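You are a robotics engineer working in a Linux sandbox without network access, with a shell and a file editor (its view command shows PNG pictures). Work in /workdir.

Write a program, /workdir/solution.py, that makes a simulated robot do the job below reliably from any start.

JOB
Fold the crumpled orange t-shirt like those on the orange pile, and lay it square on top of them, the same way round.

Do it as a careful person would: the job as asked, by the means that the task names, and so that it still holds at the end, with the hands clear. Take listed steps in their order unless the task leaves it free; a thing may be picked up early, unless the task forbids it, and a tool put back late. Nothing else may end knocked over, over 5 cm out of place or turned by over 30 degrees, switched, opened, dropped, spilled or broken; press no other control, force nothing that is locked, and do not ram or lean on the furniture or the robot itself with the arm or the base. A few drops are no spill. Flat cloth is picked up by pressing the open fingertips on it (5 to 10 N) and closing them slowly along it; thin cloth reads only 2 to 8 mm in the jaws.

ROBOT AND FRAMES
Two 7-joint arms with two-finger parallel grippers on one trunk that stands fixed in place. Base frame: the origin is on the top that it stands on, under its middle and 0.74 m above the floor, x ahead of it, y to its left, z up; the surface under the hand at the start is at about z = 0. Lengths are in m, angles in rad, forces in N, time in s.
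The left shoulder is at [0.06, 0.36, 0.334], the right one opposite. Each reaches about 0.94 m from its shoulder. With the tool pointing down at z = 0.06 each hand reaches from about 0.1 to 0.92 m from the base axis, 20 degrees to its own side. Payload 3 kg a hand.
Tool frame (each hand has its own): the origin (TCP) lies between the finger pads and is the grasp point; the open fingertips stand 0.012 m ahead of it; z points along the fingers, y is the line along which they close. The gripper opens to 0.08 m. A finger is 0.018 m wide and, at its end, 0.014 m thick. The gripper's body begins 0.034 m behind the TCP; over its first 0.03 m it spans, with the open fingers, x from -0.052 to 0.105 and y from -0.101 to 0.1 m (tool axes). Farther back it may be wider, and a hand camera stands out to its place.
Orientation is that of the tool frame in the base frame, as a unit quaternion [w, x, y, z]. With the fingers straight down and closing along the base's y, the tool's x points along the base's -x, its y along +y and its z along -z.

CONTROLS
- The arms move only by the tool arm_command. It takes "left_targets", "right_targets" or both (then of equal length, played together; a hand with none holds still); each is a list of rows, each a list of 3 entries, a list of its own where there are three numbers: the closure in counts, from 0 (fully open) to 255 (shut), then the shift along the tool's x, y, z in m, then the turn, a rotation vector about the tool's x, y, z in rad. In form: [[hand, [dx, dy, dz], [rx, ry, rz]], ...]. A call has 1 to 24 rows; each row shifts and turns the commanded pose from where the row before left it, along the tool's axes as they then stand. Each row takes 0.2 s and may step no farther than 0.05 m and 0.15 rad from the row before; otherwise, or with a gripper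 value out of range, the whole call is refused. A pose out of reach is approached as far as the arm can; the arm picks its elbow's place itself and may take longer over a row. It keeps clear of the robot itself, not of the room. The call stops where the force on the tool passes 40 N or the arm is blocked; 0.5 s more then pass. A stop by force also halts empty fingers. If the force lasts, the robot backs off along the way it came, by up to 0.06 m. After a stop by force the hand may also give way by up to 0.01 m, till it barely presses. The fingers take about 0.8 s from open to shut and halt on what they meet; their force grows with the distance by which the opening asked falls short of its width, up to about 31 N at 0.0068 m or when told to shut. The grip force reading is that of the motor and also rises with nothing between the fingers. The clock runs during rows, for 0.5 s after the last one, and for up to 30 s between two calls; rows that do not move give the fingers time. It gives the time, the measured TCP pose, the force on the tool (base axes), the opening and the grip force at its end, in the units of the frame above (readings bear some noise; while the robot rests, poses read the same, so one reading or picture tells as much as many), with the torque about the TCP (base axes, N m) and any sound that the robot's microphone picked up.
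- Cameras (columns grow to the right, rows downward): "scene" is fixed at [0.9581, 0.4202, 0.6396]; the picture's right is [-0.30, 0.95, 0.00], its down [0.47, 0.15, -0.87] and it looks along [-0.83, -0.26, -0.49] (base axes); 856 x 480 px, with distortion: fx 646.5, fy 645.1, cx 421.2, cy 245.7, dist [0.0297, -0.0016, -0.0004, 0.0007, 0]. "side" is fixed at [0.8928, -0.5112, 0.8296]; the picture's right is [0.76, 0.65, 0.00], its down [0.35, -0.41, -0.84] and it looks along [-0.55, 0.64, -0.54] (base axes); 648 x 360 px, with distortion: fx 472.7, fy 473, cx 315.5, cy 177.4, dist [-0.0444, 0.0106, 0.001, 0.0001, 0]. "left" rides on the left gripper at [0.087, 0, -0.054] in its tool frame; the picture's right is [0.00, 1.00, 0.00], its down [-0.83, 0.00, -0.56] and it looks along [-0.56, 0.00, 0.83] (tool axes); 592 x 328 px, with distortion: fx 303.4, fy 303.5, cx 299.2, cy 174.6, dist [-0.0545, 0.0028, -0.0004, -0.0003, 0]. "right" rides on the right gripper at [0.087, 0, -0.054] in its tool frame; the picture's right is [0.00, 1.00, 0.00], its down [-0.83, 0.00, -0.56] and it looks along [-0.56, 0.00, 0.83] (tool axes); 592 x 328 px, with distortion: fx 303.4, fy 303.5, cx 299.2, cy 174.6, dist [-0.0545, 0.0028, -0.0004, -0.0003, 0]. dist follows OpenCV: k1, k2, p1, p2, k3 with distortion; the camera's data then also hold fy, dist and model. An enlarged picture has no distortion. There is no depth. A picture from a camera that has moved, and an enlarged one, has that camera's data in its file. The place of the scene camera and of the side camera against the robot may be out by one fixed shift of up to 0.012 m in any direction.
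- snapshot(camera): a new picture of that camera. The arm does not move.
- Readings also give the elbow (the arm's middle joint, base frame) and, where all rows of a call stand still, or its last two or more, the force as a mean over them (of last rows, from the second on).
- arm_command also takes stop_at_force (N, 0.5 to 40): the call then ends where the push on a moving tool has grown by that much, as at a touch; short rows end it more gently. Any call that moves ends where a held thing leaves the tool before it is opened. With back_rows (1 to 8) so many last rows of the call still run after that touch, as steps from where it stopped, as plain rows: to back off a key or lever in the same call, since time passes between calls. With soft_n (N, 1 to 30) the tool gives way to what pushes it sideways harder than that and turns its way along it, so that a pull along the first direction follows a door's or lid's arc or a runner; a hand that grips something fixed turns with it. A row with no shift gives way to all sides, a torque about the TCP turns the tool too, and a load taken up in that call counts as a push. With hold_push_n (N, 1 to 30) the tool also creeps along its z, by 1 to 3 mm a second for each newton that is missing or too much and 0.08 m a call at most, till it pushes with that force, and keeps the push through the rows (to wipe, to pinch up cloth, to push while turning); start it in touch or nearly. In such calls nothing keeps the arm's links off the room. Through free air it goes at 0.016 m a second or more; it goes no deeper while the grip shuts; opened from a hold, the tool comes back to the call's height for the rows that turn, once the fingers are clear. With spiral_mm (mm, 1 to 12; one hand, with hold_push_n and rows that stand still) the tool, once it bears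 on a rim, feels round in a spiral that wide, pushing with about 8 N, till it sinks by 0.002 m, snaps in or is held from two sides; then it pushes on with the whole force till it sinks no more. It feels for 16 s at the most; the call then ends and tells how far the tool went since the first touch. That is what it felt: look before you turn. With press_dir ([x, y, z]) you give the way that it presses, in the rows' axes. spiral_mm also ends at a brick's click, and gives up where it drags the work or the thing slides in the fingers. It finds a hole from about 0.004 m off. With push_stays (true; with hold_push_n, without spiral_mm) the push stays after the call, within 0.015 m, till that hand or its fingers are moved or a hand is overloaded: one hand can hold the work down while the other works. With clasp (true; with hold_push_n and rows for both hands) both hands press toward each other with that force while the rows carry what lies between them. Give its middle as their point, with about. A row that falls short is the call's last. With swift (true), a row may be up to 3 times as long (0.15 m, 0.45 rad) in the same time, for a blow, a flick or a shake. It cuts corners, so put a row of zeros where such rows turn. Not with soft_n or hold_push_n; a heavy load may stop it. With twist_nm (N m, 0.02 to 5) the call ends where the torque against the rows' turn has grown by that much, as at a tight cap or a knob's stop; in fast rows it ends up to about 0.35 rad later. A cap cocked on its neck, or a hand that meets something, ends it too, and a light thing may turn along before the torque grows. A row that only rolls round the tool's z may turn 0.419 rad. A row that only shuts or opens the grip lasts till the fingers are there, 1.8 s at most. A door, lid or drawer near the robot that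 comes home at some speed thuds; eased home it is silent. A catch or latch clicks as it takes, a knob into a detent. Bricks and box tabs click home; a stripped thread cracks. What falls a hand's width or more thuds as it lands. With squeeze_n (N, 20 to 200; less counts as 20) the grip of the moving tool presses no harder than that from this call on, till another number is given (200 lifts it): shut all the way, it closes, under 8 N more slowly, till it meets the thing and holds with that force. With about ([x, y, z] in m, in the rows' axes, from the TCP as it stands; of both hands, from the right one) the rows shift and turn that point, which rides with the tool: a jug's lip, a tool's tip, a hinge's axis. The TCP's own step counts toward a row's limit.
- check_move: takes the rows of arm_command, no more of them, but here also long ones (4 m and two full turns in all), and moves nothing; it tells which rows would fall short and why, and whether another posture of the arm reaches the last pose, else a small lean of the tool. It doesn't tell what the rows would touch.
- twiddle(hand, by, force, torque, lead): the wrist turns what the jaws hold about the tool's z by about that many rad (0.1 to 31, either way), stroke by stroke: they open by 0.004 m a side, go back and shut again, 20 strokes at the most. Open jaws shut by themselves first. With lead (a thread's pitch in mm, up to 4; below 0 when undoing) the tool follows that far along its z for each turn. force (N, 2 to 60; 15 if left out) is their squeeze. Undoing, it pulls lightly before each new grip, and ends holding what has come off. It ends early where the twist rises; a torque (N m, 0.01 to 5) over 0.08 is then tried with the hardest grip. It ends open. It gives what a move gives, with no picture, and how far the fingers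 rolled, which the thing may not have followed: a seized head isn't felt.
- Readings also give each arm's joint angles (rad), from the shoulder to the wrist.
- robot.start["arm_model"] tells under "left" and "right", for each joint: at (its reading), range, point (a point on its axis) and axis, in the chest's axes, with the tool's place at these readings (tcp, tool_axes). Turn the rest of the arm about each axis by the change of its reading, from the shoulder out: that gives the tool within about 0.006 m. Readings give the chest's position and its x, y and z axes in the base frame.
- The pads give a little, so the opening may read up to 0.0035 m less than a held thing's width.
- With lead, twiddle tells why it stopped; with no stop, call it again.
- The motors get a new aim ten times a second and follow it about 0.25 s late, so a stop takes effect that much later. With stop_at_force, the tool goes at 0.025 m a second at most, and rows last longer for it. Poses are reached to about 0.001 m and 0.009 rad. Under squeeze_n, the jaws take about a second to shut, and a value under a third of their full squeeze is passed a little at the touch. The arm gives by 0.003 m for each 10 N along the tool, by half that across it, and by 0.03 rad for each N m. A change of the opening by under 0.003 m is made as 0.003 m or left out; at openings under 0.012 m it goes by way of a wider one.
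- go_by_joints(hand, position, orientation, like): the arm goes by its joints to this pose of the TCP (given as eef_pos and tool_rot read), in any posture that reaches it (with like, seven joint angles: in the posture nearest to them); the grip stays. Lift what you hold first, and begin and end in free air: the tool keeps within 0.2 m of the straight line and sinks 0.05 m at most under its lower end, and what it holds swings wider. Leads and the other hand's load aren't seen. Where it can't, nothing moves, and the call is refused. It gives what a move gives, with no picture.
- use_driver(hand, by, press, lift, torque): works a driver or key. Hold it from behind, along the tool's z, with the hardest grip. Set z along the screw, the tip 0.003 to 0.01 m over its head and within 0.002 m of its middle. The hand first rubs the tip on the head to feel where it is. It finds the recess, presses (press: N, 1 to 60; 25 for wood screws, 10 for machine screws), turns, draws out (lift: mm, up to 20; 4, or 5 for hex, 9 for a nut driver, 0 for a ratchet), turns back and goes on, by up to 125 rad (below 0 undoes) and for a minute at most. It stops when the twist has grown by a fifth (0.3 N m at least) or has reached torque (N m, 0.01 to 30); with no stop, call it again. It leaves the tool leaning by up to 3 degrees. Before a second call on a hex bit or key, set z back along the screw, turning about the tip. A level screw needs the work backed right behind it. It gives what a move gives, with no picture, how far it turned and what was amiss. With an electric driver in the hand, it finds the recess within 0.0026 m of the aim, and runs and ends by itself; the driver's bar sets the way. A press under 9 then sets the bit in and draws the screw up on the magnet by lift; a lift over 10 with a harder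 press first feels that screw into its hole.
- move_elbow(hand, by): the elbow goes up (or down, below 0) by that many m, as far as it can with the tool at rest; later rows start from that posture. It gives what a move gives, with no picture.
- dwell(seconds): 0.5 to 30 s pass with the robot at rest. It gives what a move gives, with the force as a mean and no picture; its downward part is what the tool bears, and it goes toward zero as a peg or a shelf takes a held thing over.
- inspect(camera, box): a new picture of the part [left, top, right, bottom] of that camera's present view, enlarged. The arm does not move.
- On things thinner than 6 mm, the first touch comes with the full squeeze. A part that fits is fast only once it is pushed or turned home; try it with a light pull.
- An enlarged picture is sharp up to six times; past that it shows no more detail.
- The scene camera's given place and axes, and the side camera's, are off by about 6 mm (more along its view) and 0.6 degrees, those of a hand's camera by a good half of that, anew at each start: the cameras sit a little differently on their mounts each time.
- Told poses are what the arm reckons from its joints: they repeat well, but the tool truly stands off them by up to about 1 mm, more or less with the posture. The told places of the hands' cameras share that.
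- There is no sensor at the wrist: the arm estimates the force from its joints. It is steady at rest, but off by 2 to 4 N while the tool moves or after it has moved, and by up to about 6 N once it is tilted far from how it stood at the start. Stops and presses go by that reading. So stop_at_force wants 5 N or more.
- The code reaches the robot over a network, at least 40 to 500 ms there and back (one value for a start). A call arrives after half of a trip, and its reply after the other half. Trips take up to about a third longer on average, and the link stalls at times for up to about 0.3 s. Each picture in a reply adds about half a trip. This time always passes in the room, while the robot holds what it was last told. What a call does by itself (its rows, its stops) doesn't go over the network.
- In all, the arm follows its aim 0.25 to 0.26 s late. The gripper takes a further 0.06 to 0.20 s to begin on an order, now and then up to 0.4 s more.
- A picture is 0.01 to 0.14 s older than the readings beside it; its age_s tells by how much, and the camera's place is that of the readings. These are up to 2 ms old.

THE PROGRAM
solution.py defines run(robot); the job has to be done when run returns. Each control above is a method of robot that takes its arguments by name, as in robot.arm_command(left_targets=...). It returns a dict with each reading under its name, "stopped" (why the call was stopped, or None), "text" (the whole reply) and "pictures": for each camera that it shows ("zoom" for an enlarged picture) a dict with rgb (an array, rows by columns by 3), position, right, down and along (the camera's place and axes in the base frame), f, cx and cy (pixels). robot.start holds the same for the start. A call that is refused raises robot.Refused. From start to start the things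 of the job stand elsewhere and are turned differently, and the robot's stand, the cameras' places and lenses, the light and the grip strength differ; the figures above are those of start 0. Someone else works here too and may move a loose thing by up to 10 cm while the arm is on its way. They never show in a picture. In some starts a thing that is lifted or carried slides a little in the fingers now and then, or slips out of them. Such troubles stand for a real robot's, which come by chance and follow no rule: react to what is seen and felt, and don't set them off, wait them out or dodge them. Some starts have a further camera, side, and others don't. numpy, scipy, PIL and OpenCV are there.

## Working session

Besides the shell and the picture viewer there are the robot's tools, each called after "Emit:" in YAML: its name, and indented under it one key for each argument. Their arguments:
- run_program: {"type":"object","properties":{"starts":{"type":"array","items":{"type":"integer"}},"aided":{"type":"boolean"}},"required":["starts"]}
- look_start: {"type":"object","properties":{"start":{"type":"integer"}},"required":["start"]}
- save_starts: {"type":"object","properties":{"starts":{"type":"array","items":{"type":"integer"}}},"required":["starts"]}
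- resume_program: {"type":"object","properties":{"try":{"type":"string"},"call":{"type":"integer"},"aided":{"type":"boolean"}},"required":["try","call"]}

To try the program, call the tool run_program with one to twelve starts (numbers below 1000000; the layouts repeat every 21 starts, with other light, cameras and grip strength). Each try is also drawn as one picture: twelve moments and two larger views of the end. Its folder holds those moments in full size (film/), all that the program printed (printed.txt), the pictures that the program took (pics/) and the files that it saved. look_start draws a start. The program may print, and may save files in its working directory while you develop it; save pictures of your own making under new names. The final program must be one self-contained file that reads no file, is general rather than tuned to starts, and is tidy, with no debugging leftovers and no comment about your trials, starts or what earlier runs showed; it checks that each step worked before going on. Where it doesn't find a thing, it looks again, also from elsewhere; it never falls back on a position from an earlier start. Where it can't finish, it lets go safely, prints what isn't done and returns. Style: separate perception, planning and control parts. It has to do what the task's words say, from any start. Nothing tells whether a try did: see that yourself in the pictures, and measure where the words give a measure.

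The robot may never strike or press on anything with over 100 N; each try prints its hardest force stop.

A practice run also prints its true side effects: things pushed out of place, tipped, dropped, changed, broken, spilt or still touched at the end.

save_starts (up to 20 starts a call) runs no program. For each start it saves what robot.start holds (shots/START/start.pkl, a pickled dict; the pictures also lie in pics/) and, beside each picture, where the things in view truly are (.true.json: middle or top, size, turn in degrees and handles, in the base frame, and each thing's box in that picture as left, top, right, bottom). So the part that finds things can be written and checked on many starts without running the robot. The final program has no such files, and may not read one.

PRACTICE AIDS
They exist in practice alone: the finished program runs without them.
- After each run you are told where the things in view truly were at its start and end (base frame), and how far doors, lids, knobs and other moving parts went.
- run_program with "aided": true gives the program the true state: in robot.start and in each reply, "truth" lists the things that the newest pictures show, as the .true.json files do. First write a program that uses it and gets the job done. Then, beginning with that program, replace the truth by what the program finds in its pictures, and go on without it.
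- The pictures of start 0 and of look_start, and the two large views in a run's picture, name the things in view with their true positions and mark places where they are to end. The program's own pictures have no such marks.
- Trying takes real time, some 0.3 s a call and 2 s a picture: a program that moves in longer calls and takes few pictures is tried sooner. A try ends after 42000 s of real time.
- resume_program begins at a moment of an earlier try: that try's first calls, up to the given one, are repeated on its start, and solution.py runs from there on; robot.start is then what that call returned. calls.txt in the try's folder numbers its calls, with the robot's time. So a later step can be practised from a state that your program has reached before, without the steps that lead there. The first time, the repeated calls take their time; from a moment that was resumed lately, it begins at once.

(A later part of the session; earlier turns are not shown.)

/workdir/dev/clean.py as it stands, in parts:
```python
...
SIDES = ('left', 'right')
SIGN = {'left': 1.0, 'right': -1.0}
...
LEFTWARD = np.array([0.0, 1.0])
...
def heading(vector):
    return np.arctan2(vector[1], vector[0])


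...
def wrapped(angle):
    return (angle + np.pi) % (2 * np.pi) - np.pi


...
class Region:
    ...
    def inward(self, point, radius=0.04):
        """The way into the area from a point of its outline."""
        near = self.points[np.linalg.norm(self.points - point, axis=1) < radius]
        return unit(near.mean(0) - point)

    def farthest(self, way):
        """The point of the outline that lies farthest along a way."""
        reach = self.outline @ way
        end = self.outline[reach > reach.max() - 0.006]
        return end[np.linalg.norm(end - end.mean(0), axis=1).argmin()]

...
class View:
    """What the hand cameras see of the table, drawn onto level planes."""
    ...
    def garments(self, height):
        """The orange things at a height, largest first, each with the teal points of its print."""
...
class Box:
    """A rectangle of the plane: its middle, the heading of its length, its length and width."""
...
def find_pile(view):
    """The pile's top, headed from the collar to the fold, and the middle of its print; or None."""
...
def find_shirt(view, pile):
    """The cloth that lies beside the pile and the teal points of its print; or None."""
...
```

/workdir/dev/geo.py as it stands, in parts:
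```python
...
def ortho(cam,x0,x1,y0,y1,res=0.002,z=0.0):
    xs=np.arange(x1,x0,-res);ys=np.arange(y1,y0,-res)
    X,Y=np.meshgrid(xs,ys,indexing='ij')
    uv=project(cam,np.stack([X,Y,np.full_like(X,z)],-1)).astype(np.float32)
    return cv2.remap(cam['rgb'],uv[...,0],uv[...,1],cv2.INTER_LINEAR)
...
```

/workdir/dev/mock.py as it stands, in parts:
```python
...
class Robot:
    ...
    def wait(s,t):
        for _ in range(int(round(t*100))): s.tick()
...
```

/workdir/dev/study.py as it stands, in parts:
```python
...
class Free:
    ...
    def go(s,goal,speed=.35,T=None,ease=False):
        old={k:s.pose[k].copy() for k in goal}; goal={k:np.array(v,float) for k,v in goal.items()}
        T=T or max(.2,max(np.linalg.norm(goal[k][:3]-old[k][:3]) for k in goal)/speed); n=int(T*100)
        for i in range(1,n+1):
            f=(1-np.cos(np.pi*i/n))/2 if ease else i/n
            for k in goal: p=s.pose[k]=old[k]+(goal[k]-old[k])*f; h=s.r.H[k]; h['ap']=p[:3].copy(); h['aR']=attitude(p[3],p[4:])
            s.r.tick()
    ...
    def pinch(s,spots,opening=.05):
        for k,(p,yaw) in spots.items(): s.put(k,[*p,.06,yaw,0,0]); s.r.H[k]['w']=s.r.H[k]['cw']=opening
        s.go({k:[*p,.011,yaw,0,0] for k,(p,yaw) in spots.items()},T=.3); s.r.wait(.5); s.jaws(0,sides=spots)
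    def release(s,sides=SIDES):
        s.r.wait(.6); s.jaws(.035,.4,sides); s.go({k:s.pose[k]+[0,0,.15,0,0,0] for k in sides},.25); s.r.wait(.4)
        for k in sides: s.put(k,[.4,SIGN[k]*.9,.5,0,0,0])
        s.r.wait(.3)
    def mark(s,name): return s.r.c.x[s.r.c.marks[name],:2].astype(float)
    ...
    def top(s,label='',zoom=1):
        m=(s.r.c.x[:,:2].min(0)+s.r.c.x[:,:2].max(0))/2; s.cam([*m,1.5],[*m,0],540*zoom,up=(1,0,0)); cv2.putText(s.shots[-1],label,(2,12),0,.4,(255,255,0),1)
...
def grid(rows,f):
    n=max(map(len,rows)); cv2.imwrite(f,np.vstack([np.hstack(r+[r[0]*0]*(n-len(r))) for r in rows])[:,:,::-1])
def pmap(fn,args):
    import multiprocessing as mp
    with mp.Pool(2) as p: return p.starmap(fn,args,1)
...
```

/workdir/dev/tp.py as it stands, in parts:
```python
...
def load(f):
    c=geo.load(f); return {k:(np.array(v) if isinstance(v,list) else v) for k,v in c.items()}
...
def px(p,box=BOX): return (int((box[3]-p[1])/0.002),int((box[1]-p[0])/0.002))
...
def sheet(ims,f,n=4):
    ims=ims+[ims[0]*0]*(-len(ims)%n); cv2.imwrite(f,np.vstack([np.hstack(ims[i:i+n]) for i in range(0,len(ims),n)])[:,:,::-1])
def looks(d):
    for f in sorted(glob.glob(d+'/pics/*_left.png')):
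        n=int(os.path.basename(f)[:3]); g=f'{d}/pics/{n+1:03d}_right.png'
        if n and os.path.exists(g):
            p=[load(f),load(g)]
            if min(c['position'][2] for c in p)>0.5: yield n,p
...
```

```bash
cd /workdir; cat dev/study.py; cat dev/cloth.py
```

```text
"""cloth-only study of lays: kinematics ignored"""
import sys,os; os.environ['OMP_NUM_THREADS']=os.environ['OPENBLAS_NUM_THREADS']='1'
sys.path.insert(0,'/workdir/dev')
import mock,numpy as np,cv2,pickle
from scipy.spatial.transform import Rotation as Rot
exec(open('/workdir/src/a_head.py').read()+open('/workdir/src/b_percept.py').read()+open('/workdir/src/c_plan.py').read())
class Free:
    def __init__(s,seed,flat,**kw):
        s.r=r=mock.Robot(seed,None,flat=flat,**kw); r.table=(-.5,1.5,-1.2,1.2); r.pile=np.array([3.,3.]); s.pose={}; s.shots=[]
        for k in SIDES: s.put(k,[.4,SIGN[k]*.4,.5,0,0,0])
        r.wait(.3)
    def put(s,k,p):
        h=s.r.H[k]; p=s.pose[k]=np.array(p,float); R=attitude(p[3],p[4:])
        for a in('p','m','ap'): h[a]=p[:3].copy()
        for a in('R','mR','aR'): h[a]=R.copy()
    def go(s,goal,speed=.35,T=None,ease=False):
        old={k:s.pose[k].copy() for k in goal}; goal={k:np.array(v,float) for k,v in goal.items()}
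        T=T or max(.2,max(np.linalg.norm(goal[k][:3]-old[k][:3]) for k in goal)/speed); n=int(T*100)
        for i in range(1,n+1):
            f=(1-np.cos(np.pi*i/n))/2 if ease else i/n
            for k in goal: p=s.pose[k]=old[k]+(goal[k]-old[k])*f; h=s.r.H[k]; h['ap']=p[:3].copy(); h['aR']=attitude(p[3],p[4:])
            s.r.tick()
    def jaws(s,w,t=.6,sides=SIDES):
        for k in sides: s.r.H[k]['cw']=w
        s.r.wait(t)
    def pinch(s,spots,opening=.05):
        for k,(p,yaw) in spots.items(): s.put(k,[*p,.06,yaw,0,0]); s.r.H[k]['w']=s.r.H[k]['cw']=opening
        s.go({k:[*p,.011,yaw,0,0] for k,(p,yaw) in spots.items()},T=.3); s.r.wait(.5); s.jaws(0,sides=spots)
    def release(s,sides=SIDES):
        s.r.wait(.6); s.jaws(.035,.4,sides); s.go({k:s.pose[k]+[0,0,.15,0,0,0] for k in sides},.25); s.r.wait(.4)
        for k in sides: s.put(k,[.4,SIGN[k]*.9,.5,0,0,0])
        s.r.wait(.3)
    def mark(s,name): return s.r.c.x[s.r.c.marks[name],:2].astype(float)
    def inward(s,p,rad=.04): x=s.r.c.x[:,:2]; return unit(x[np.linalg.norm(x-p,axis=1)<rad].mean(0)-p)
    def cam(s,p,at_,f,W=240,H=240,up=(0,0,1)):
        p=np.array(p,float); a=unit(np.array(at_)-p); r=unit(np.cross(a,up)); c=s.r.c
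        caps=mock.kin.capsules; mock.kin.capsules=lambda k,q:[]
        im=s.r.render(dict(position=p,right=r,down=np.cross(a,r),along=a,f=f,cx=W/2,cy=H/2),W,H); mock.kin.capsules=caps
        s.shots.append(np.clip(im,0,255).astype(np.uint8))
    def top(s,label='',zoom=1):
        m=(s.r.c.x[:,:2].min(0)+s.r.c.x[:,:2].max(0))/2; s.cam([*m,1.5],[*m,0],540*zoom,up=(1,0,0)); cv2.putText(s.shots[-1],label,(2,12),0,.4,(255,255,0),1)
    def front(s): m=s.r.c.x[:,:3].mean(0); s.cam(m+[1.2,.5,.4],m,480)
def grid(rows,f):
    n=max(map(len,rows)); cv2.imwrite(f,np.vstack([np.hstack(r+[r[0]*0]*(n-len(r))) for r in rows])[:,:,::-1])
def pmap(fn,args):
    import multiprocessing as mp
    with mp.Pool(2) as p: return p.starmap(fn,args,1)
def lay(F,names,depth,way,inset=.022,drag=.05,bounce=True,shots=True,mid=None):
    P={k:F.mark(n) for k,n in zip(SIDES,names)}; I={k:F.inward(P[k]) for k in P}; S={k:(P[k]+inset*I[k],heading(I[k])) for k in P}; F.pinch(S)
    c=F.r.c; d=np.linalg.norm(c.rest[F.r.H['left']['held'][0],:2].mean(0)-c.rest[F.r.H['right']['held'][0],:2].mean(0))-.003; swing=wrapped(np.pi/2-heading(S['left'][0]-S['right'][0]))
    Y={k:S[k][1]+swing+wrapped(2*(-SIGN[k]*np.pi/2-swing-S[k][1]))/2 for k in S}
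    K=lambda x,z,pitch=0,toe=0,w=d:{k:[x,SIGN[k]*w/2,z,Y[k]-SIGN[k]*way*toe,-way*pitch,0] for k in SIDES}
    x0=.55-way*.25
    F.go({k:[*(S[k][0]*.75+np.array([x0,SIGN[k]*d/2])*.25),.55*depth,S[k][1]*.75+Y[k]*.25,0,0] for k in S}); F.go(K(x0,depth+.07,w=d-.04)); F.go(K(x0,depth+.07),T=1.2); F.r.wait(.7)
    if mid: mid(F,K,x0,depth,way)
    elif bounce: F.go(K(x0,depth+.16),.7); F.go(K(x0,depth+.07),.7)
    F.go(K(x0,depth+.03),.2)
    if shots: F.front()
    e=x0+way*(depth+drag); F.go(K(e-way*.08,.07,.3)); F.go(K(e,.02,.25,.4),.15); F.release()
def flatness(F):
    c=F.r.c; X=c.x[:,:2]-c.x[:,:2].mean(0); R=c.rest[:,:2]-c.rest[:,:2].mean(0); U,_,Vt=np.linalg.svd(R.T@X); return np.linalg.norm(R@U@Vt-X,axis=1).max()
def fold(F,S,E,turns,z0=.024,path=((.25,.2),(.55,.26),(1,0)),speed=.2,opening=.05):
    F.pinch(S,opening)
    for f,h in path:
        F.go({k:[*(S[k][0]+f*(E[k]-S[k][0])),z0+h*np.linalg.norm(E[k]-S[k][0]),S[k][1]+turns[k]*f,*(-unit(E[k]-S[k][0])*.3*f)] for k in S},speed)
    F.release()
def packet(bendk,layers,shots=True):
    F=Free(1,(.55,0,-1.5708,False),bendk=bendk,layers=layers)
    for sg in (-1,1):
        g=max('+-',key=lambda g:sg*F.mark('hem'+g)[1]); S={}; E={}
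        for k,n,w in zip(SIDES,('hem','tip'),(.108,.123)): p=F.mark(n+g); i=F.inward(p); S[k]=(p+.02*i,heading(i)); E[k]=np.array([S[k][0][0],2*sg*w-S[k][0][1]])
        fold(F,S,E,{'left':sg*np.pi/2,'right':0})
    if shots: F.top('strip %.3f L%d'%(bendk,layers))
    x=F.r.c.x; lo,hi=x[:,0].min(),x[:,0].max(); S={k:(np.array([lo+.02,SIGN[k]*.08]),np.pi/2) for k in SIDES}; E={k:np.array([hi-.04,S[k][0][1]]) for k in S}
    fold(F,S,E,dict.fromkeys(SIDES,0),z0=.03)
    if shots: F.top('%s'%np.ptp(F.r.c.x[:,:3],axis=0).round(3),1.8)
    return F
import numpy as np, cv2
from scipy.spatial import Delaunay
from jit import jit
@jit
def integrate(x:'V',xp:'V',v:'V',nrm:'V',w:'F',tgt:'V',n:'i',dt:'f',damp:'f',air:'f',frac:'f'):
    g=vec(0.0,0.0,-9.81)*dt
    for i in range(n):
        xp[i]=x[i]
        if w[i]>0.0:
            m=nrm[i]; u=v[i]*damp+g; s=dot(u,m)
            x[i]+=(u-m*(s*min(air*(abs(s)+0.15),0.5)))*dt
        else: x[i]+=(tgt[i]-x[i])*frac
    return 0
@jit
def stretch(x:'V',xp:'V',w:'F',E:'I',L:'F',n:'i',alpha:'f',soft:'f',visc:'f',f:'V'):
    for e in range(n):
        a=E[e+e]; b=E[e+e+1]; wa=w[a]; wb=w[b]; d=x[b]-x[a]; l=sqrt(dot(d,d))+1e-9; c=l-L[e]
        if c<0.0: c*=soft
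        d=d*(c/(l*(wa+wb+alpha)))+(d-xp[b]+xp[a])*visc
        x[a]+=d*wa; x[b]-=d*wb; f[a]+=d; f[b]-=d
    return 0
@jit
def bend(x:'V',w:'F',B:'I',K:'V',n:'i',k:'f'):
    for e in range(n):
        j=e*4; a=B[j]; b=B[j+1]; c=B[j+2]; d=B[j+3]; q=K[e]
        s=(x[a]*X(q)+x[b]*Y(q)+x[c]*Z(q)+x[d]*W(q))*k
        x[a]-=s*(X(q)*w[a]); x[b]-=s*(Y(q)*w[b]); x[c]-=s*(Z(q)*w[c]); x[d]-=s*(W(q)*w[d])
    return 0
@jit
def broad(x:'V',uv:'V',w:'F',T:'I',n:'i',nt:'i',head:'I',nxt:'I',P:'I',start:'I',cap:'i',cell:'f',r:'f',near:'f'):
    for i in range(32768): head[i]=-1
    for i in range(n):
        p=x[i]/cell; h=((toi(X(p))&31)<<10)|((toi(Y(p))&31)<<5)|(toi(Z(p))&31); nxt[i]=head[h]; head[h]=i
    m=0
    for t in range(nt):
        start[t]=m; a=T[t*3]; b=T[t*3+1]; c=T[t*3+2]; A=x[a]; e1=x[b]-A; e2=x[c]-A
        lo=(min(min(A,x[b]),x[c])-r)/cell; hi=(max(max(A,x[b]),x[c])+r)/cell
        N=cross(e1,e2); ar=sqrt(dot(N,N))+1e-12; N=N/ar; g1=cross(e2,N)/ar; g2=cross(N,e1)/ar; cu=(uv[a]+uv[b]+uv[c])/3.0; mg=-r*45.0
        for i in range(toi(X(lo)),toi(X(hi))+1):
            for j in range(toi(Y(lo)),toi(Y(hi))+1):
                for k in range(toi(Z(lo)),toi(Z(hi))+1):
                    q=head[((i&31)<<10)|((j&31)<<5)|(k&31)]
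                    while q>=0:
                        d=x[q]-A
                        if abs(dot(d,N))<r+0.002:
                            u=dot(d,g1); v=dot(d,g2)
                            if u>mg and v>mg and 1.0-u-v>mg and q!=a and q!=b and q!=c and m<cap:
                                d=uv[q]-cu
                                if dot(d,d)>near: P[m]=q; m+=1
                        q=nxt[q]
    start[nt]=m
    return m
@jit
def narrow(x:'V',xp:'V',w:'F',T:'I',nt:'i',P:'I',start:'I',th:'f',mu:'f',cap:'f'):
    for t in range(nt):
        if start[t]==start[t+1]: continue
        a=T[t*3]; b=T[t*3+1]; c=T[t*3+2]; A=x[a]; e1=x[b]-A; e2=x[c]-A
        N=cross(e1,e2); ar=1.0/(sqrt(dot(N,N))+1e-12); N=N*ar; g1=cross(e2,N)*ar; g2=cross(N,e1)*ar
        for m in range(start[t],start[t+1]):
            q=P[m]; d=x[q]-A; u=dot(d,g1); v=dot(d,g2); s=1.0-u-v
            if min(min(u,v),s)<-0.12: continue
            h=dot(d,N)
            if abs(h)>th+th: continue
            d=x[q]-x[a]*s-x[b]*u-x[c]*v; h=dot(d,N); r=d-(xp[q]-xp[a]*s-xp[b]*u-xp[c]*v); hr=dot(r,N); sg=1.0
            if h-hr<0.0: sg=-1.0
            pen=th-h*sg
            if pen<=0.0: continue
            pen=min(pen,max(0.0,-hr*sg)+cap); r=r-N*hr
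            h=sqrt(dot(r,r))+1e-12; h=min(1.0,mu*pen/h); d=(N*(pen*sg)-r*h)/(w[q]+w[a]*s*s+w[b]*u*u+w[c]*v*v+0.05)
            x[q]+=d*w[q]; x[a]-=d*(w[a]*s); x[b]-=d*(w[b]*u); x[c]-=d*(w[c]*v)
    return 0
@jit
def boxes(x:'V',xp:'V',w:'F',n:'i',B:'V',nb:'i',t:'f'):
    for b in range(nb):
        j=b*7; c=B[j]+B[j+5]*t; e0=B[j+1]; e1=B[j+2]; e2=B[j+3]; H=B[j+4]; rad=X(B[j+6]); mu=Y(B[j+6]); R2=Z(B[j+6])
        for i in range(n):
            d=x[i]-c
            if dot(d,d)>R2 or w[i]==0.0: continue
            l=vec(dot(d,e0),dot(d,e1),dot(d,e2)); o=l-max(min(l,H),-H); s=dot(o,o)
            if s>rad*rad: continue
            if s>1e-14: s=sqrt(s); o=o/s; pen=rad-s
            else:
                q=H-abs(l); pen=min(min(X(q),Y(q)),Z(q)); o=l/(abs(l)+1e-12)
                if X(q)==pen: o=o*vec(1.0,0.0,0.0)
                elif Y(q)==pen: o=o*vec(0.0,1.0,0.0)
                else: o=o*vec(0.0,0.0,1.0)
                pen+=rad
            pen=min(pen,0.0015); N=e0*X(o)+e1*Y(o)+e2*Z(o); r=x[i]-xp[i]-B[j+5]; r=r-N*dot(r,N)
            s=sqrt(dot(r,r))+1e-12; s=min(1.0,mu*pen/s); x[i]+=N*pen-r*s
    return 0
@jit
def finish(x:'V',xp:'V',v:'V',n:'i',idt:'f'):
    for i in range(n):
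        u=(x[i]-xp[i])*idt; s=sqrt(dot(u,u))+1e-9; v[i]=u*min(1.0,2.5/s)
    return 0
@jit
def normals(x:'V',T:'I',n:'i',nt:'i',N:'V'):
    for i in range(n): N[i]=0.0
    for t in range(nt):
        a=T[t*3]; b=T[t*3+1]; c=T[t*3+2]; m=cross(x[b]-x[a],x[c]-x[a]); N[a]+=m; N[b]+=m; N[c]+=m
    for i in range(n): m=N[i]; N[i]=m/(sqrt(dot(m,m))+1e-12)
    return 0
@jit
def raster(p:'V',T:'I',nt:'i',Wd:'i',Ht:'i',out:'V',ids:'I',base:'i'):
    for t in range(nt):
        A=p[T[t*3]]; B=p[T[t*3+1]]; C=p[T[t*3+2]]; lo=min(min(A,B),C); hi=max(max(A,B),C)
        if Z(lo)<=0.0: continue
        e1=B-A; e2=C-A; det=X(e1)*Y(e2)-Y(e1)*X(e2)
        if abs(det)<1e-9: continue
        for j in range(max(0,toi(Y(lo))+1),min(Ht,toi(Y(hi))+1)):
            dy=tof(j)-Y(A)
            for i in range(max(0,toi(X(lo))+1),min(Wd,toi(X(hi))+1)):
                dx=tof(i)-X(A); u=(dx*Y(e2)-dy*X(e2))/det; v=(dy*X(e1)-dx*Y(e1))/det
                if min(min(u,v),1.0-u-v)<-1e-5: continue
                z=Z(A)+Z(e1)*u+Z(e2)*v; k=j*Wd+i
                if z>Z(out[k]): out[k]=vec(u,v,z); ids[k]=t+base
    return 0
f32=lambda a:np.ascontiguousarray(a,np.float32); i32=lambda a:np.ascontiguousarray(a,np.int32)
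def v4(a): a=np.asarray(a); return f32(np.concatenate([a,np.zeros(a.shape[:-1]+(4-a.shape[-1],))],-1))
DIM=dict(hem=(0.175,0),pit=(0.175,0.275),cuff=(0.214,0.262),tip=(0.268,0.353),sh=(0.16,0.428),neck=(0.056,0.475),front=0.02,back=0.02,print_y=0.297)
def mesh(h=0.017,D=DIM,layers=2):
    pts=[];index={};tris=[];side=[];uvs=[]
    def line(a,b): a,b=np.array(a,float),np.array(b,float); k=max(1,round(np.linalg.norm(b-a)/h)); return [a+(b-a)*i/k for i in range(k)]
    m=lambda p:(-p[0],p[1])
    for s in (1,-1)[:layers]:
        nx,ny=D['neck']; dep=D['front'] if s>0 else D['back']; k=round((2*nx+1.1*dep)/h)
        segs=[(line(m(D['hem']),D['hem']),0),(line(D['hem'],D['pit']),1),(line(D['pit'],D['cuff']),1),(line(D['cuff'],D['tip']),0),(line(D['tip'],D['sh']),1),(line(D['sh'],D['neck']),1),
              ([np.array([nx*np.cos(a),ny-dep*np.sin(a)]) if s>0 else np.array([nx*(1-2*a/np.pi),ny-dep*np.sin(a)]) for a in np.arange(k)*np.pi/k],0),
              (line(m(D['neck']),m(D['sh'])),1),(line(m(D['sh']),m(D['tip'])),1),(line(m(D['tip']),m(D['cuff'])),0),(line(m(D['cuff']),m(D['pit'])),1),(line(m(D['pit']),m(D['hem'])),1)]
        Bd=np.array([p for l,_ in segs for p in l]); seam=[bool(k or i==0) for l,k in segs for i in range(len(l))]; poly=f32(Bd*1000)
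        inn=[(x+h/2*(j%2)+s*h/4,y+(s>0)*h*0.29) for j,y in enumerate(np.arange(h*0.75,0.7,h*0.866)) for x in np.arange(-0.45,0.45,h)]
        inn=np.array([p for p in inn if cv2.pointPolygonTest(poly,(p[0]*1000,p[1]*1000),True)>h*600]); P=np.vstack([Bd,inn])
        for it in range(6):
            T=np.array([t for t in Delaunay(P).simplices if cv2.pointPolygonTest(poly,tuple(map(float,P[t].mean(0)*1000)),True)>1.0])
            if it<5:
                S=np.zeros_like(P);c=np.zeros(len(P))
                for a in range(3): np.add.at(S,T[:,a],P[T].mean(1)); np.add.at(c,T[:,a],1)
                P[len(Bd):]=(S/np.maximum(c,1)[:,None])[len(Bd):]
        ids=[]
        for i,p in enumerate(P):
            sm=i<len(Bd) and seam[i]; key=tuple(np.round(p,5))+((0,) if sm else (s,))
            if key not in index: index[key]=len(pts); pts.append([p[0],p[1],0 if sm else s])
            ids.append(index[key])
        T=np.array(ids)[T]; tris+=list(T if s>0 else T[:,::-1]); side+=[s]*len(T)
    return np.array(pts),np.array(tris),np.array(side)
class Cloth:
    def __init__(s,bendk=0.012,mu=0.5,mu_table=0.5,air=4.0,D=DIM,layers=1,h=0.014):
        s.D=D; s.layers=layers; s.h=h; s.rest,T,s.side=mesh(h,D,layers); s.T=i32(T); s.n=len(s.rest); R=s.rest[:,:2]; s.th=0.0024 if layers==2 else 0.0042
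        if layers==1: s.rest[:,2]=0
        ed={}
        for ti,t in enumerate(T):
            for k in range(3): ed.setdefault(tuple(sorted((t[k],t[(k+1)%3]))),[]).append((t[(k+2)%3],s.side[ti]))
        E=np.array(list(ed)); E=E[np.random.RandomState(0).permutation(len(E))]; s.E=i32(E); s.L=f32(np.linalg.norm(R[E[:,0]]-R[E[:,1]],axis=1)); s.E2=i32(E[::-1]); s.L2=f32(s.L[::-1])
        B=[];K=[]
        for (a,b),o in ed.items():
            if len(o)==2 and o[0][1]==o[1][1]:
                q=[a,b,o[0][0],o[1][0]]; B.append(q); K.append(np.linalg.svd(np.c_[R[q],np.ones(4)].T)[2][-1])
        p=np.random.RandomState(0).permutation(len(B)); s.B=i32(np.array(B)[p]); s.K=f32(np.array(K)[p])
        s.x=v4(s.rest*[1,1,0.0015]+[0,0,0.003]); s.xp=s.x.copy(); s.v=s.x*0; s.N=s.x*0; s.f=s.x*0; s.tgt=s.x*0; s.w=np.ones(s.n,np.float32)
        s.uv=v4(s.rest*[1,1,0.02]); s.bendk,s.mu,s.mu_table,s.air=bendk,mu,mu_table,air
        s.head=np.zeros(32768,np.int32); s.nxt=np.zeros(s.n,np.int32); s.P=np.zeros(300000,np.int32); s.start=np.zeros(len(T)+1,np.int32); s.calm=0
        s.marks={k+sg:int(np.argmin(np.linalg.norm(R-np.array(D[k])*[m,1],axis=1))) for k in('hem','tip','sh','neck','cuff','pit') for sg,m in(('+',1),('-',-1))}
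    def step(s,B,sub=10,dt=0.001):
        """B: (nb,7,4) boxes: centre, axes, half size, motion per substep, (radius, mu, reach^2)"""
        normals(s.x,s.T,s.n,len(s.T),s.N); s.f[:]=0; x,xp,w=s.x,s.xp,s.w
        vm=float(np.abs(s.v).max()); s.np=broad(x,s.uv,w,s.T,s.n,len(s.T),s.head,s.nxt,s.P,s.start,len(s.P),0.022,s.th+0.0016+min(0.006,vm*0.007),(s.h*1.25)**2)
        for k in range(sub):
            integrate(x,xp,s.v,s.N,w,s.tgt,s.n,dt,1-1.5*dt,s.air*dt,1/(sub-k))
            bend(x,w,s.B,s.K,len(s.B),s.bendk)
            stretch(x,xp,w,s.E,s.L,len(s.L),0.05,0.25,0.01,s.f); stretch(x,xp,w,s.E2,s.L2,len(s.L),0.05,0.25,0.01,s.f)
            narrow(x,xp,w,s.T,len(s.T),s.P,s.start,s.th,s.mu,0.0001)
            boxes(x,xp,w,s.n,B,len(B),float(k+1)); finish(x,xp,s.v,s.n,1/dt)
        s.f*=0.11/s.n/dt/dt/sub
def box(c,R,H,rad,mu,move=(0,0,0)):
    return v4([c,R[:,0],R[:,1],R[:,2],H,move,[rad,mu,(np.linalg.norm(H)+rad)**2]])
```

```bash
cd /workdir; for s in 3 9 4 12 1; do echo == $s; grep -E "stretch|own_corners|^>>" runs/007_start$s/log.txt | awk '/own_corners/{last=$0; next} /stretch/{print $2,$3,$4; print last; next} />> (untangle|lay)/{print}' | sed "s/ *\[{//; s/'top_z': [0-9.]*,//; s/'own_corners'://" | cut -c1-200; done; python3 - <<'E'
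import sys; sys.path.insert(0,'/workdir/dev'); sys.argv=['x']
from tp import *
for n,p in list(looks('/workdir/runs/007_start11'))[:1]:
    v=View(p); print(find_pile(v),[(r.area,r.centre,len(t)) for r,t in v.garments(.04)])
    cv2.imwrite('/tmp/a.png',np.hstack([p[0]['rgb'],p[1]['rgb']])[:,:,::-1])
E
```

```text
== 3
>> untangle t=1.6
0.424 of 0.600
  [[0.291, -0.252, 0.327], [0.336, -0.146, 0.333], [0.3, 0.172, 0.336], [0.238, -0.201, 0.001]], 'neck': [0.308, 0.042, 0.096]}] cpu 0.0
>> lay_again t=56.2
>> untangle t=56.2
0.565 of 0.600
  [[0.3, 0.247, 0.328], [0.273, -0.04, 0.146], [0.309, -0.357, 0.325], [0.298, 0.032, 0.02]], 'neck': [0.295, -0.228, 0.128]}] cpu 0.0
>> lay_again t=120.5
0.360 of 0.360
  [[0.301, 0.201, 0.561], [0.309, 0.08, 0.294], [0.301, -0.045, 0.062], [0.304, -0.195, 0.556]], 'neck': [0.302, -0.203, 0.295]}] cpu 0.0
>> lay_again t=147.8
0.360 of 0.360
  [[0.3, 0.175, 0.562], [0.256, 0.156, 0.281], [0.287, -0.086, 0.075], [0.293, -0.227, 0.558]], 'neck': [0.321, -0.222, 0.308]}] cpu 0.0
>> lay_again t=171.2
0.360 of 0.360
  [[0.356, 0.161, 0.245], [0.301, 0.151, 0.553], [0.313, -0.222, 0.554], [0.312, -0.074, 0.063]], 'neck': [0.276, -0.232, 0.299]}] cpu 0.0
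>> lay_again t=200.2
0.360 of 0.360
  [[0.336, 0.17, 0.253], [0.299, 0.162, 0.561], [0.302, -0.237, 0.565], [0.314, -0.087, 0.08]], 'neck': [0.29, -0.232, 0.318]}] cpu 0.0
== 9
>> untangle t=1.6
0.519 of 0.600
  [[0.302, -0.291, 0.34], [0.27, -0.116, 0.144], [0.294, 0.22, 0.331], [0.286, -0.188, 0.016]], 'neck': [0.295, 0.068, 0.127]}] cpu 0.0
>> lay_again t=54.4
0.302 of 0.360
  [[0.297, -0.143, 0.579], [0.3, -0.103, 0.342], [0.338, 0.033, 0.097], [0.299, 0.142, 0.552]], 'neck': [0.318, 0.13, 0.311]}] cpu 0.0
>> lay_again t=79.0
>> untangle t=79.0
0.578 of 0.600
  [[0.3, 0.244, 0.333], [0.328, -0.013, 0.16], [0.307, -0.378, 0.326], [0.309, 0.037, 0.048]], 'neck': [0.302, -0.228, 0.141]}] cpu 0.1
>> lay_again t=146.0
0.360 of 0.360
  [[0.295, 0.189, 0.574], [0.272, 0.202, 0.277], [0.304, -0.072, 0.067], [0.308, -0.209, 0.565]], 'neck': [0.319, -0.205, 0.307]}] cpu 0.0
>> lay_again t=171.8
0.360 of 0.360
  [[0.206, 0.148, 0.258], [0.301, 0.158, 0.545], [0.301, -0.218, 0.547], [0.339, -0.077, 0.069]], 'neck': [0.308, -0.231, 0.309]}] cpu 0.0
>> lay_again t=209.2
0.360 of 0.360
  [[0.296, 0.153, 0.547], [0.357, 0.207, 0.287], [0.323, -0.059, 0.065], [0.302, -0.221, 0.545]], 'neck': [0.312, -0.229, 0.29]}] cpu 0.0
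== 4
>> untangle t=2.8
0.475 of 0.600
  [[0.299, -0.34, 0.324], [0.334, -0.235, 0.213], [0.301, 0.151, 0.344], [0.277, -0.238, 0.008]], 'neck': [0.298, 0.009, 0.137]}] cpu 0.0
>> lay_again t=56.4
0.309 of 0.360
  [[0.305, -0.194, 0.564], [0.351, -0.181, 0.261], [0.345, -0.022, 0.109], [0.291, 0.106, 0.554]], 'neck': [0.345, 0.128, 0.332]}] cpu 0.0
>> lay_again t=86.5
>> untangle t=86.5
>> lay_again t=86.5
>> untangle t=86.5
>> lay_again t=86.5
>> untangle t=86.5
0.548 of 0.600
  [[0.299, 0.178, 0.341], [0.331, -0.031, 0.164], [0.312, -0.395, 0.26], [0.308, -0.068, 0.079]], 'neck': [0.294, -0.323, 0.199]}] cpu 0.1
>> lay_again t=149.2
0.360 of 0.360
  [[0.299, 0.136, 0.564], [0.346, 0.142, 0.288], [0.324, -0.132, 0.084], [0.304, -0.236, 0.553]], 'neck': [0.34, -0.232, 0.303]}] cpu 0.0
>> lay_again t=184.9
>> untangle t=184.9
0.496 of 0.600
  [[0.301, -0.333, 0.33], [0.272, -0.206, 0.111], [0.288, 0.106, 0.2], [0.263, -0.127, 0.135]], 'neck': [0.291, 0.102, 0.278]}] cpu 0.0
== 12
>> untangle t=13.0
0.484 of 0.600
  [[0.311, -0.273, 0.326], [0.309, -0.126, 0.194], [0.3, 0.259, 0.341], [0.245, -0.158, 0.076]], 'neck': [0.31, 0.099, 0.134]}] cpu 0.1
>> lay_again t=67.1
>> untangle t=67.1
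0.481 of 0.600
  [[0.302, 0.255, 0.326], [0.298, -0.007, 0.103], [0.298, -0.225, 0.337], [0.29, 0.216, 0.306]], 'neck': [0.253, -0.06, 0.241]}] cpu 0.0
>> lay_again t=115.7
0.360 of 0.360
  [[0.287, 0.253, 0.244], [0.302, 0.216, 0.562], [0.298, -0.179, 0.559], [0.356, -0.034, 0.111]], 'neck': [0.339, -0.103, 0.381]}] cpu 0.0
>> lay_again t=142.1
0.360 of 0.360
  [[0.297, 0.177, 0.55], [0.363, 0.206, 0.303], [0.322, -0.056, 0.076], [0.301, -0.215, 0.552]], 'neck': [0.325, -0.205, 0.306]}] cpu 0.0
>> lay_again t=168.6
>> untangle t=168.6
0.536 of 0.600
  [[0.289, -0.303, 0.34], [0.269, -0.11, 0.119], [0.343, 0.202, 0.242], [0.261, -0.026, 0.146]], 'neck': [0.272, 0.222, 0.287]}] cpu 0.0
== 1
>> untangle t=1.8
0.412 of 0.600
  [[0.3, -0.193, 0.343], [0.359, -0.086, 0.176], [0.301, 0.236, 0.327], [0.306, 0.208, 0.316]], 'neck': [0.304, 0.169, 0.305]}] cpu 0.1
>> untangle t=53.9
0.360 of 0.600
  [[0.342, 0.112, 0.205], [0.282, 0.21, 0.335], [0.301, -0.168, 0.331], [0.32, -0.145, 0.343]], 'neck': [0.293, -0.18, 0.316]}] cpu 0.0
>> untangle t=112.8
0.398 of 0.600
  [[0.356, -0.202, 0.177], [0.288, -0.174, 0.331], [0.276, 0.01, 0.107], [0.318, 0.164, 0.164]], 'neck': [0.301, 0.18, 0.332]}] cpu 0.0
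>> lay_again t=165.9
>> untangle t=165.9
0.448 of 0.600
  [[0.303, 0.087, 0.091], [0.306, 0.253, 0.349], [0.355, -0.077, 0.172], [0.369, -0.17, 0.189]], 'neck': [0.307, -0.208, 0.316]}] cpu 0.1
None [(0.03436, array([0.3006922, 0.3178638]), 0), (0.029016, array([ 0.31325613, -0.11810256]), 0)]
```

View /tmp/a.png

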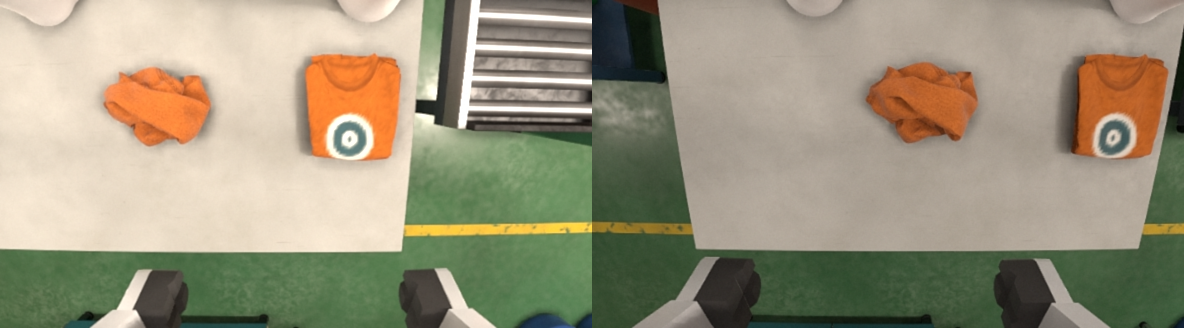

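```bash
cd /workdir; cat > /tmp/tr.py <<'E'
import sys; sys.path.insert(0,'/workdir/dev'); D=sys.argv[1:]; sys.argv=['x']
from tp import *
ims=[]; B=(0.15,0.65,-0.42,0.18)
for d in D:
    for f in sorted(glob.glob(d+'/pics/*_left.png')):
        n=int(os.path.basename(f)[:3]); p=load(f)
        if n and p['position'][1]>0.3 and p['position'][2]<0.68 and not os.path.exists(f'{d}/pics/{n+1:03d}_right.png'):
            im=np.ascontiguousarray(geo.ortho(p,*B,res=0.002,z=.005)); r=find_shirt(View([p]),Box(np.array([.35,.45]),0,np.array([.3,.35])))
            if r: e=r[0].farthest(LEFTWARD); cv2.circle(im,px(e+.022*r[0].inward(e,.06),B),3,(0,255,0),1)
            cv2.putText(im,f'{d.split("start")[-1]}/{n}',(4,14),0,0.45,(255,255,255),1); ims.append(im)
sheet(ims,'/tmp/a.png',6)
E
python3 /tmp/tr.py runs/007_start{3,9,4,12,1}; for s in 3 9 4 12 1; do echo == $s; grep -A1 -E "hold_push|^>> untangle" runs/007_start$s/log.txt | grep -E "untangle|w=" | sed 's/.*untangle.*/\n/; s/^ *\([lr]\) .*w=0.\(....\).*/\1\2/' | tr '\n' ' '; echo; done
```

```text
== 3
  r0076 r0048 l0046   r0085 r0037 l0042 l0034 l0036 l0032 l0040 
== 9
  r0075 r0039 l0048 l0072   r0057 r0039 l0063 l0033 l0036 l0042 
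== 4
  r0076 r0054 l0047 l0047       r0036 r0049 l0040 l0041   r0058 r0040 l0063 
== 12
  r0080 r0084 l0042   r0084 r0046 l0034 l0042 l0046   r0049 r0046 l0084 
== 1
  r0068 r0077 l0087   r0074 r0077 l0068   r0105 r0084 l0040   r0127 r0047 l0037 
```

View /tmp/a.png

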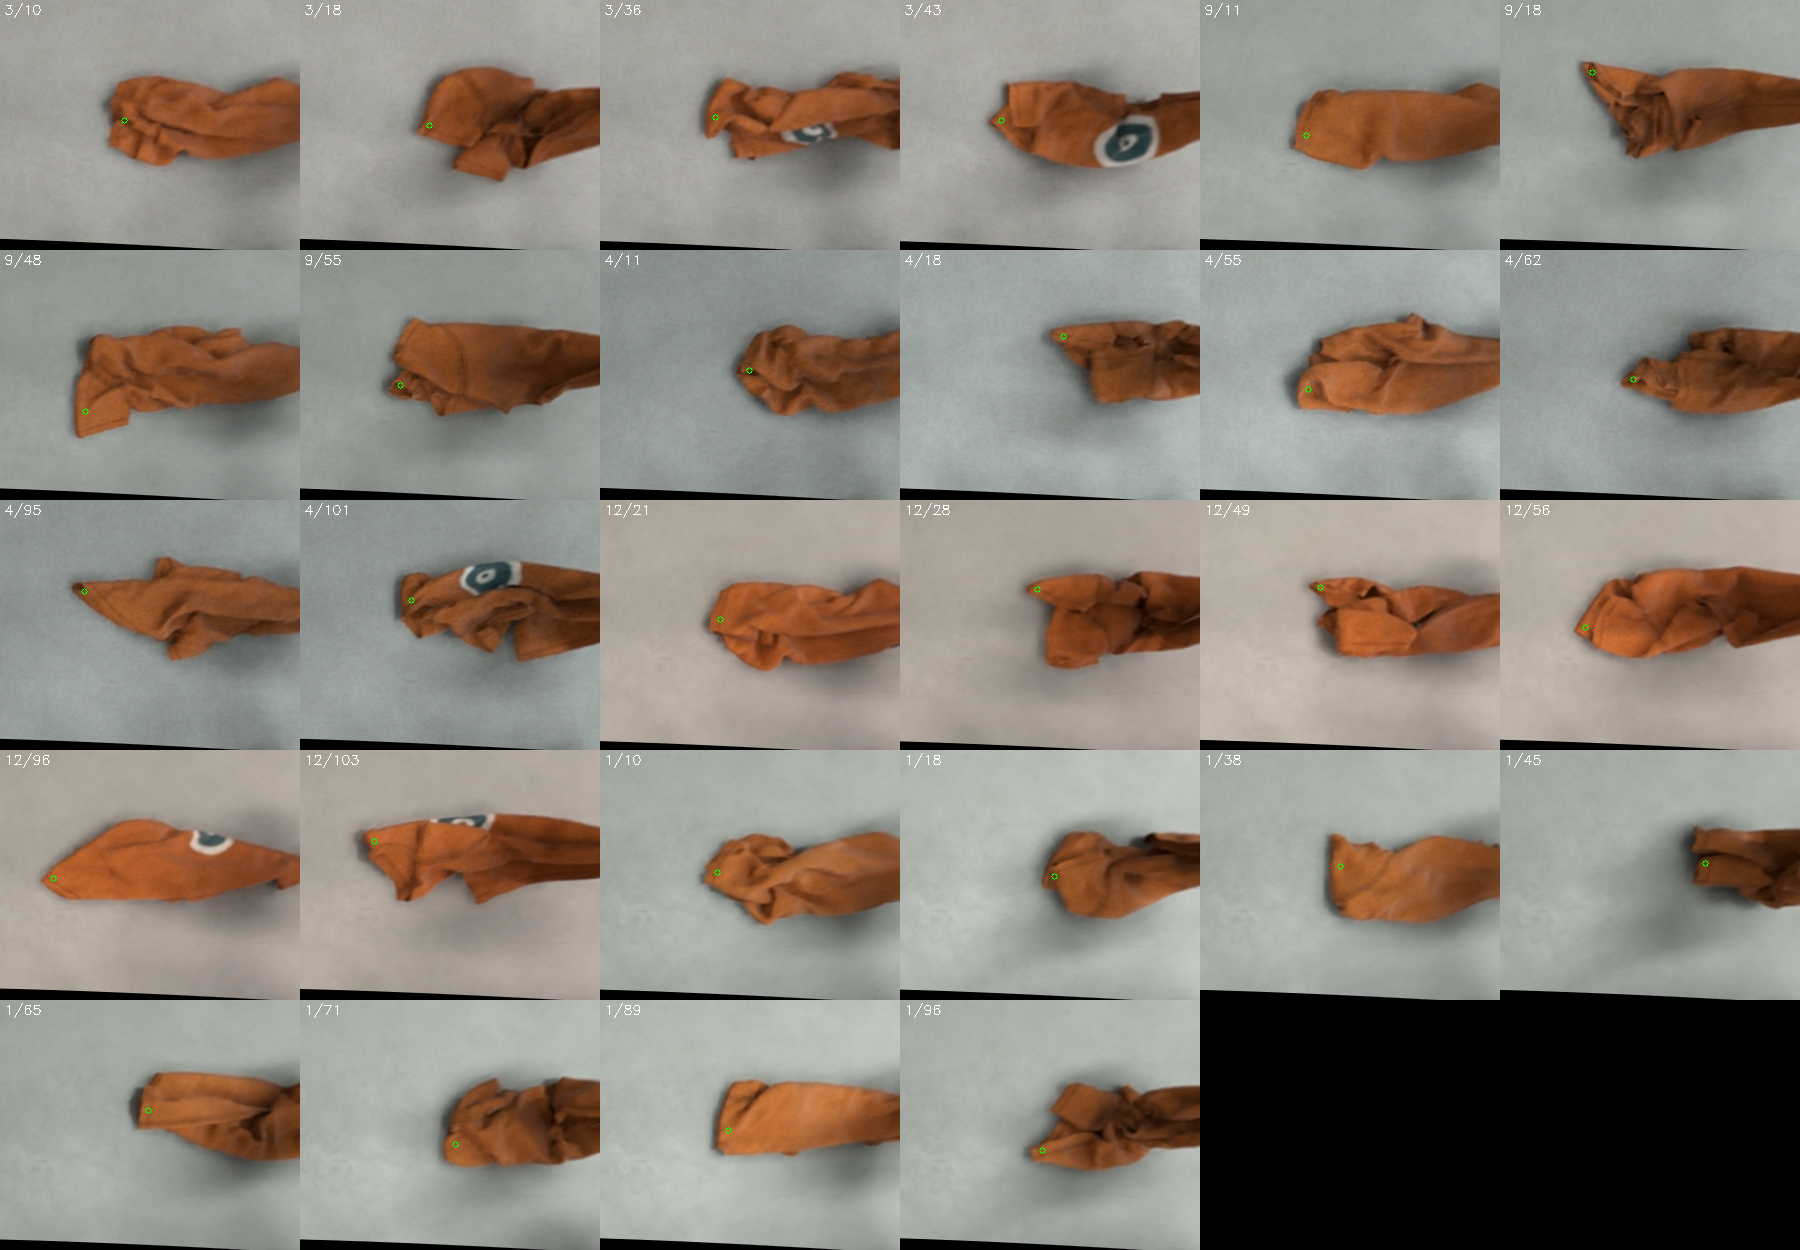

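```bash
cd /workdir; cat > /tmp/s1.py <<'E'
import sys; sys.path.insert(0,'/workdir/dev')
from study import *
def lay2(F,names,span,path,inset=.022,x0=.3):
    P={k:F.mark(n) for k,n in zip(SIDES,names)}; I={k:F.inward(P[k]) for k in P}; S={k:(P[k]+inset*I[k],heading(I[k])) for k in P}; F.pinch(S)
    swing=wrapped(np.pi/2-heading(S['left'][0]-S['right'][0])); Y={k:S[k][1]+swing+wrapped(2*(-SIGN[k]*np.pi/2-swing-S[k][1]))/2 for k in S}
    K=lambda x,z,pitch=0,toe=0,w=span:{k:[x,SIGN[k]*w/2,z,Y[k]-SIGN[k]*toe,-pitch,0] for k in SIDES}
    F.go({k:[*(S[k][0]*.6+np.array([x0+.1,SIGN[k]*.14])*.4),.27,S[k][1]*.6+Y[k]*.4,0,0] for k in S}); F.go(K(x0,.565,w=.28)); F.r.wait(.7);F.go(K(x0,.565),T=1.4); F.r.wait(.6)
    c=F.r.c; out=[(c.x[c.marks[n],:3]).round(2).tolist() for n in (names[0],names[0][:-1]+'+-'[names[0][-1]=='+'])]
    F.go(K(x0,.645),.7); F.go(K(x0,.565),.7)
    for x,z,p,t,v in path: F.go(K(x,z,p,t),v,ease=v==.151)
    F.release(); return out
OLD=[(.135,.535,0,0,.151),(.6,.07,.3,0,.35),(.68,.02,.25,.4,.15)]
NEW=[(.17,.535,0,0,.151),(.24,.28,.3,0,.3),(.52,.19,.3,0,.3),(.63,.07,.3,0,.3),(.68,.02,.25,.4,.15)]
def one(bendk,mu,mt):
    rows=[]
    for span,path,name in((.348,OLD,'old'),(.322,OLD,'old322'),(.322,NEW,'new')):
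        for ang in(2.83,2.7):
            F=Free(1,(.46,0,ang,True),bendk=bendk,mu=mu,mu_table=mt); g=min('+-',key=lambda g:F.mark('hem'+g)[0])
            o=lay2(F,('hem'+g,'tip'+g),span,path); F.top('%.3f %.1f/%.1f %s'%(bendk,mu,mt,name)); rows+=F.shots; print(bendk,name,o,flush=True)
    return rows
grid(pmap(one,[(.003,.5,.5),(.006,.5,.5),(.006,.8,.4),(.012,.5,.5)]),'/tmp/a.png')
E
time python3 /tmp/s1.py
```

```text
0.006 old [[0.30000001192092896, 0.1899999976158142, 0.5600000023841858], [0.23999999463558197, 0.15000000596046448, 0.25]]
0.003 old [[0.30000001192092896, 0.1899999976158142, 0.550000011920929], [0.27000001072883606, 0.12999999523162842, 0.25]]
0.003 old [[0.30000001192092896, 0.1899999976158142, 0.550000011920929], [0.27000001072883606, 0.12999999523162842, 0.25]]
0.006 old [[0.30000001192092896, 0.1899999976158142, 0.5600000023841858], [0.23999999463558197, 0.15000000596046448, 0.25]]
0.006 old322 [[0.30000001192092896, 0.18000000715255737, 0.5600000023841858], [0.23999999463558197, 0.11999999731779099, 0.25]]
0.003 old322 [[0.30000001192092896, 0.17000000178813934, 0.550000011920929], [0.27000001072883606, 0.10999999940395355, 0.25]]
0.006 old322 [[0.30000001192092896, 0.18000000715255737, 0.5600000023841858], [0.23999999463558197, 0.11999999731779099, 0.25]]
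0.003 old322 [[0.30000001192092896, 0.17000000178813934, 0.550000011920929], [0.27000001072883606, 0.10999999940395355, 0.25]]
0.003 new [[0.30000001192092896, 0.17000000178813934, 0.550000011920929], [0.27000001072883606, 0.10999999940395355, 0.25]]
0.006 new [[0.30000001192092896, 0.18000000715255737, 0.5600000023841858], [0.23999999463558197, 0.11999999731779099, 0.25]]
0.003 new [[0.30000001192092896, 0.17000000178813934, 0.550000011920929], [0.27000001072883606, 0.10999999940395355, 0.25]]
0.006 new [[0.30000001192092896, 0.18000000715255737, 0.5600000023841858], [0.23999999463558197, 0.11999999731779099, 0.25]]
0.006 old [[0.30000001192092896, 0.1899999976158142, 0.550000011920929], [0.23999999463558197, 0.15000000596046448, 0.25]]
0.012 old [[0.30000001192092896, 0.1899999976158142, 0.5600000023841858], [0.2199999988079071, 0.1899999976158142, 0.25]]
0.006 old [[0.30000001192092896, 0.1899999976158142, 0.550000011920929], [0.23999999463558197, 0.15000000596046448, 0.25]]
0.012 old [[0.30000001192092896, 0.1899999976158142, 0.5600000023841858], [0.2199999988079071, 0.18000000715255737, 0.25]]
0.006 old322 [[0.3100000023841858, 0.18000000715255737, 0.550000011920929], [0.23999999463558197, 0.11999999731779099, 0.25]]
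0.012 old322 [[0.30000001192092896, 0.18000000715255737, 0.5600000023841858], [0.20999999344348907, 0.1599999964237213, 0.25]]
0.006 old322 [[0.3100000023841858, 0.18000000715255737, 0.550000011920929], [0.23999999463558197, 0.11999999731779099, 0.25]]
0.012 old322 [[0.30000001192092896, 0.18000000715255737, 0.5600000023841858], [0.20999999344348907, 0.15000000596046448, 0.25]]
0.006 new [[0.3100000023841858, 0.18000000715255737, 0.550000011920929], [0.23999999463558197, 0.11999999731779099, 0.25]]
0.012 new [[0.30000001192092896, 0.18000000715255737, 0.5600000023841858], [0.20999999344348907, 0.1599999964237213, 0.25]]
0.006 new [[0.3100000023841858, 0.18000000715255737, 0.550000011920929], [0.23999999463558197, 0.11999999731779099, 0.25]]
0.012 new [[0.30000001192092896, 0.18000000715255737, 0.5600000023841858], [0.20999999344348907, 0.15000000596046448, 0.25]]
real	0m54.329s
user	1m46.037s
sys	0m0.337s
```

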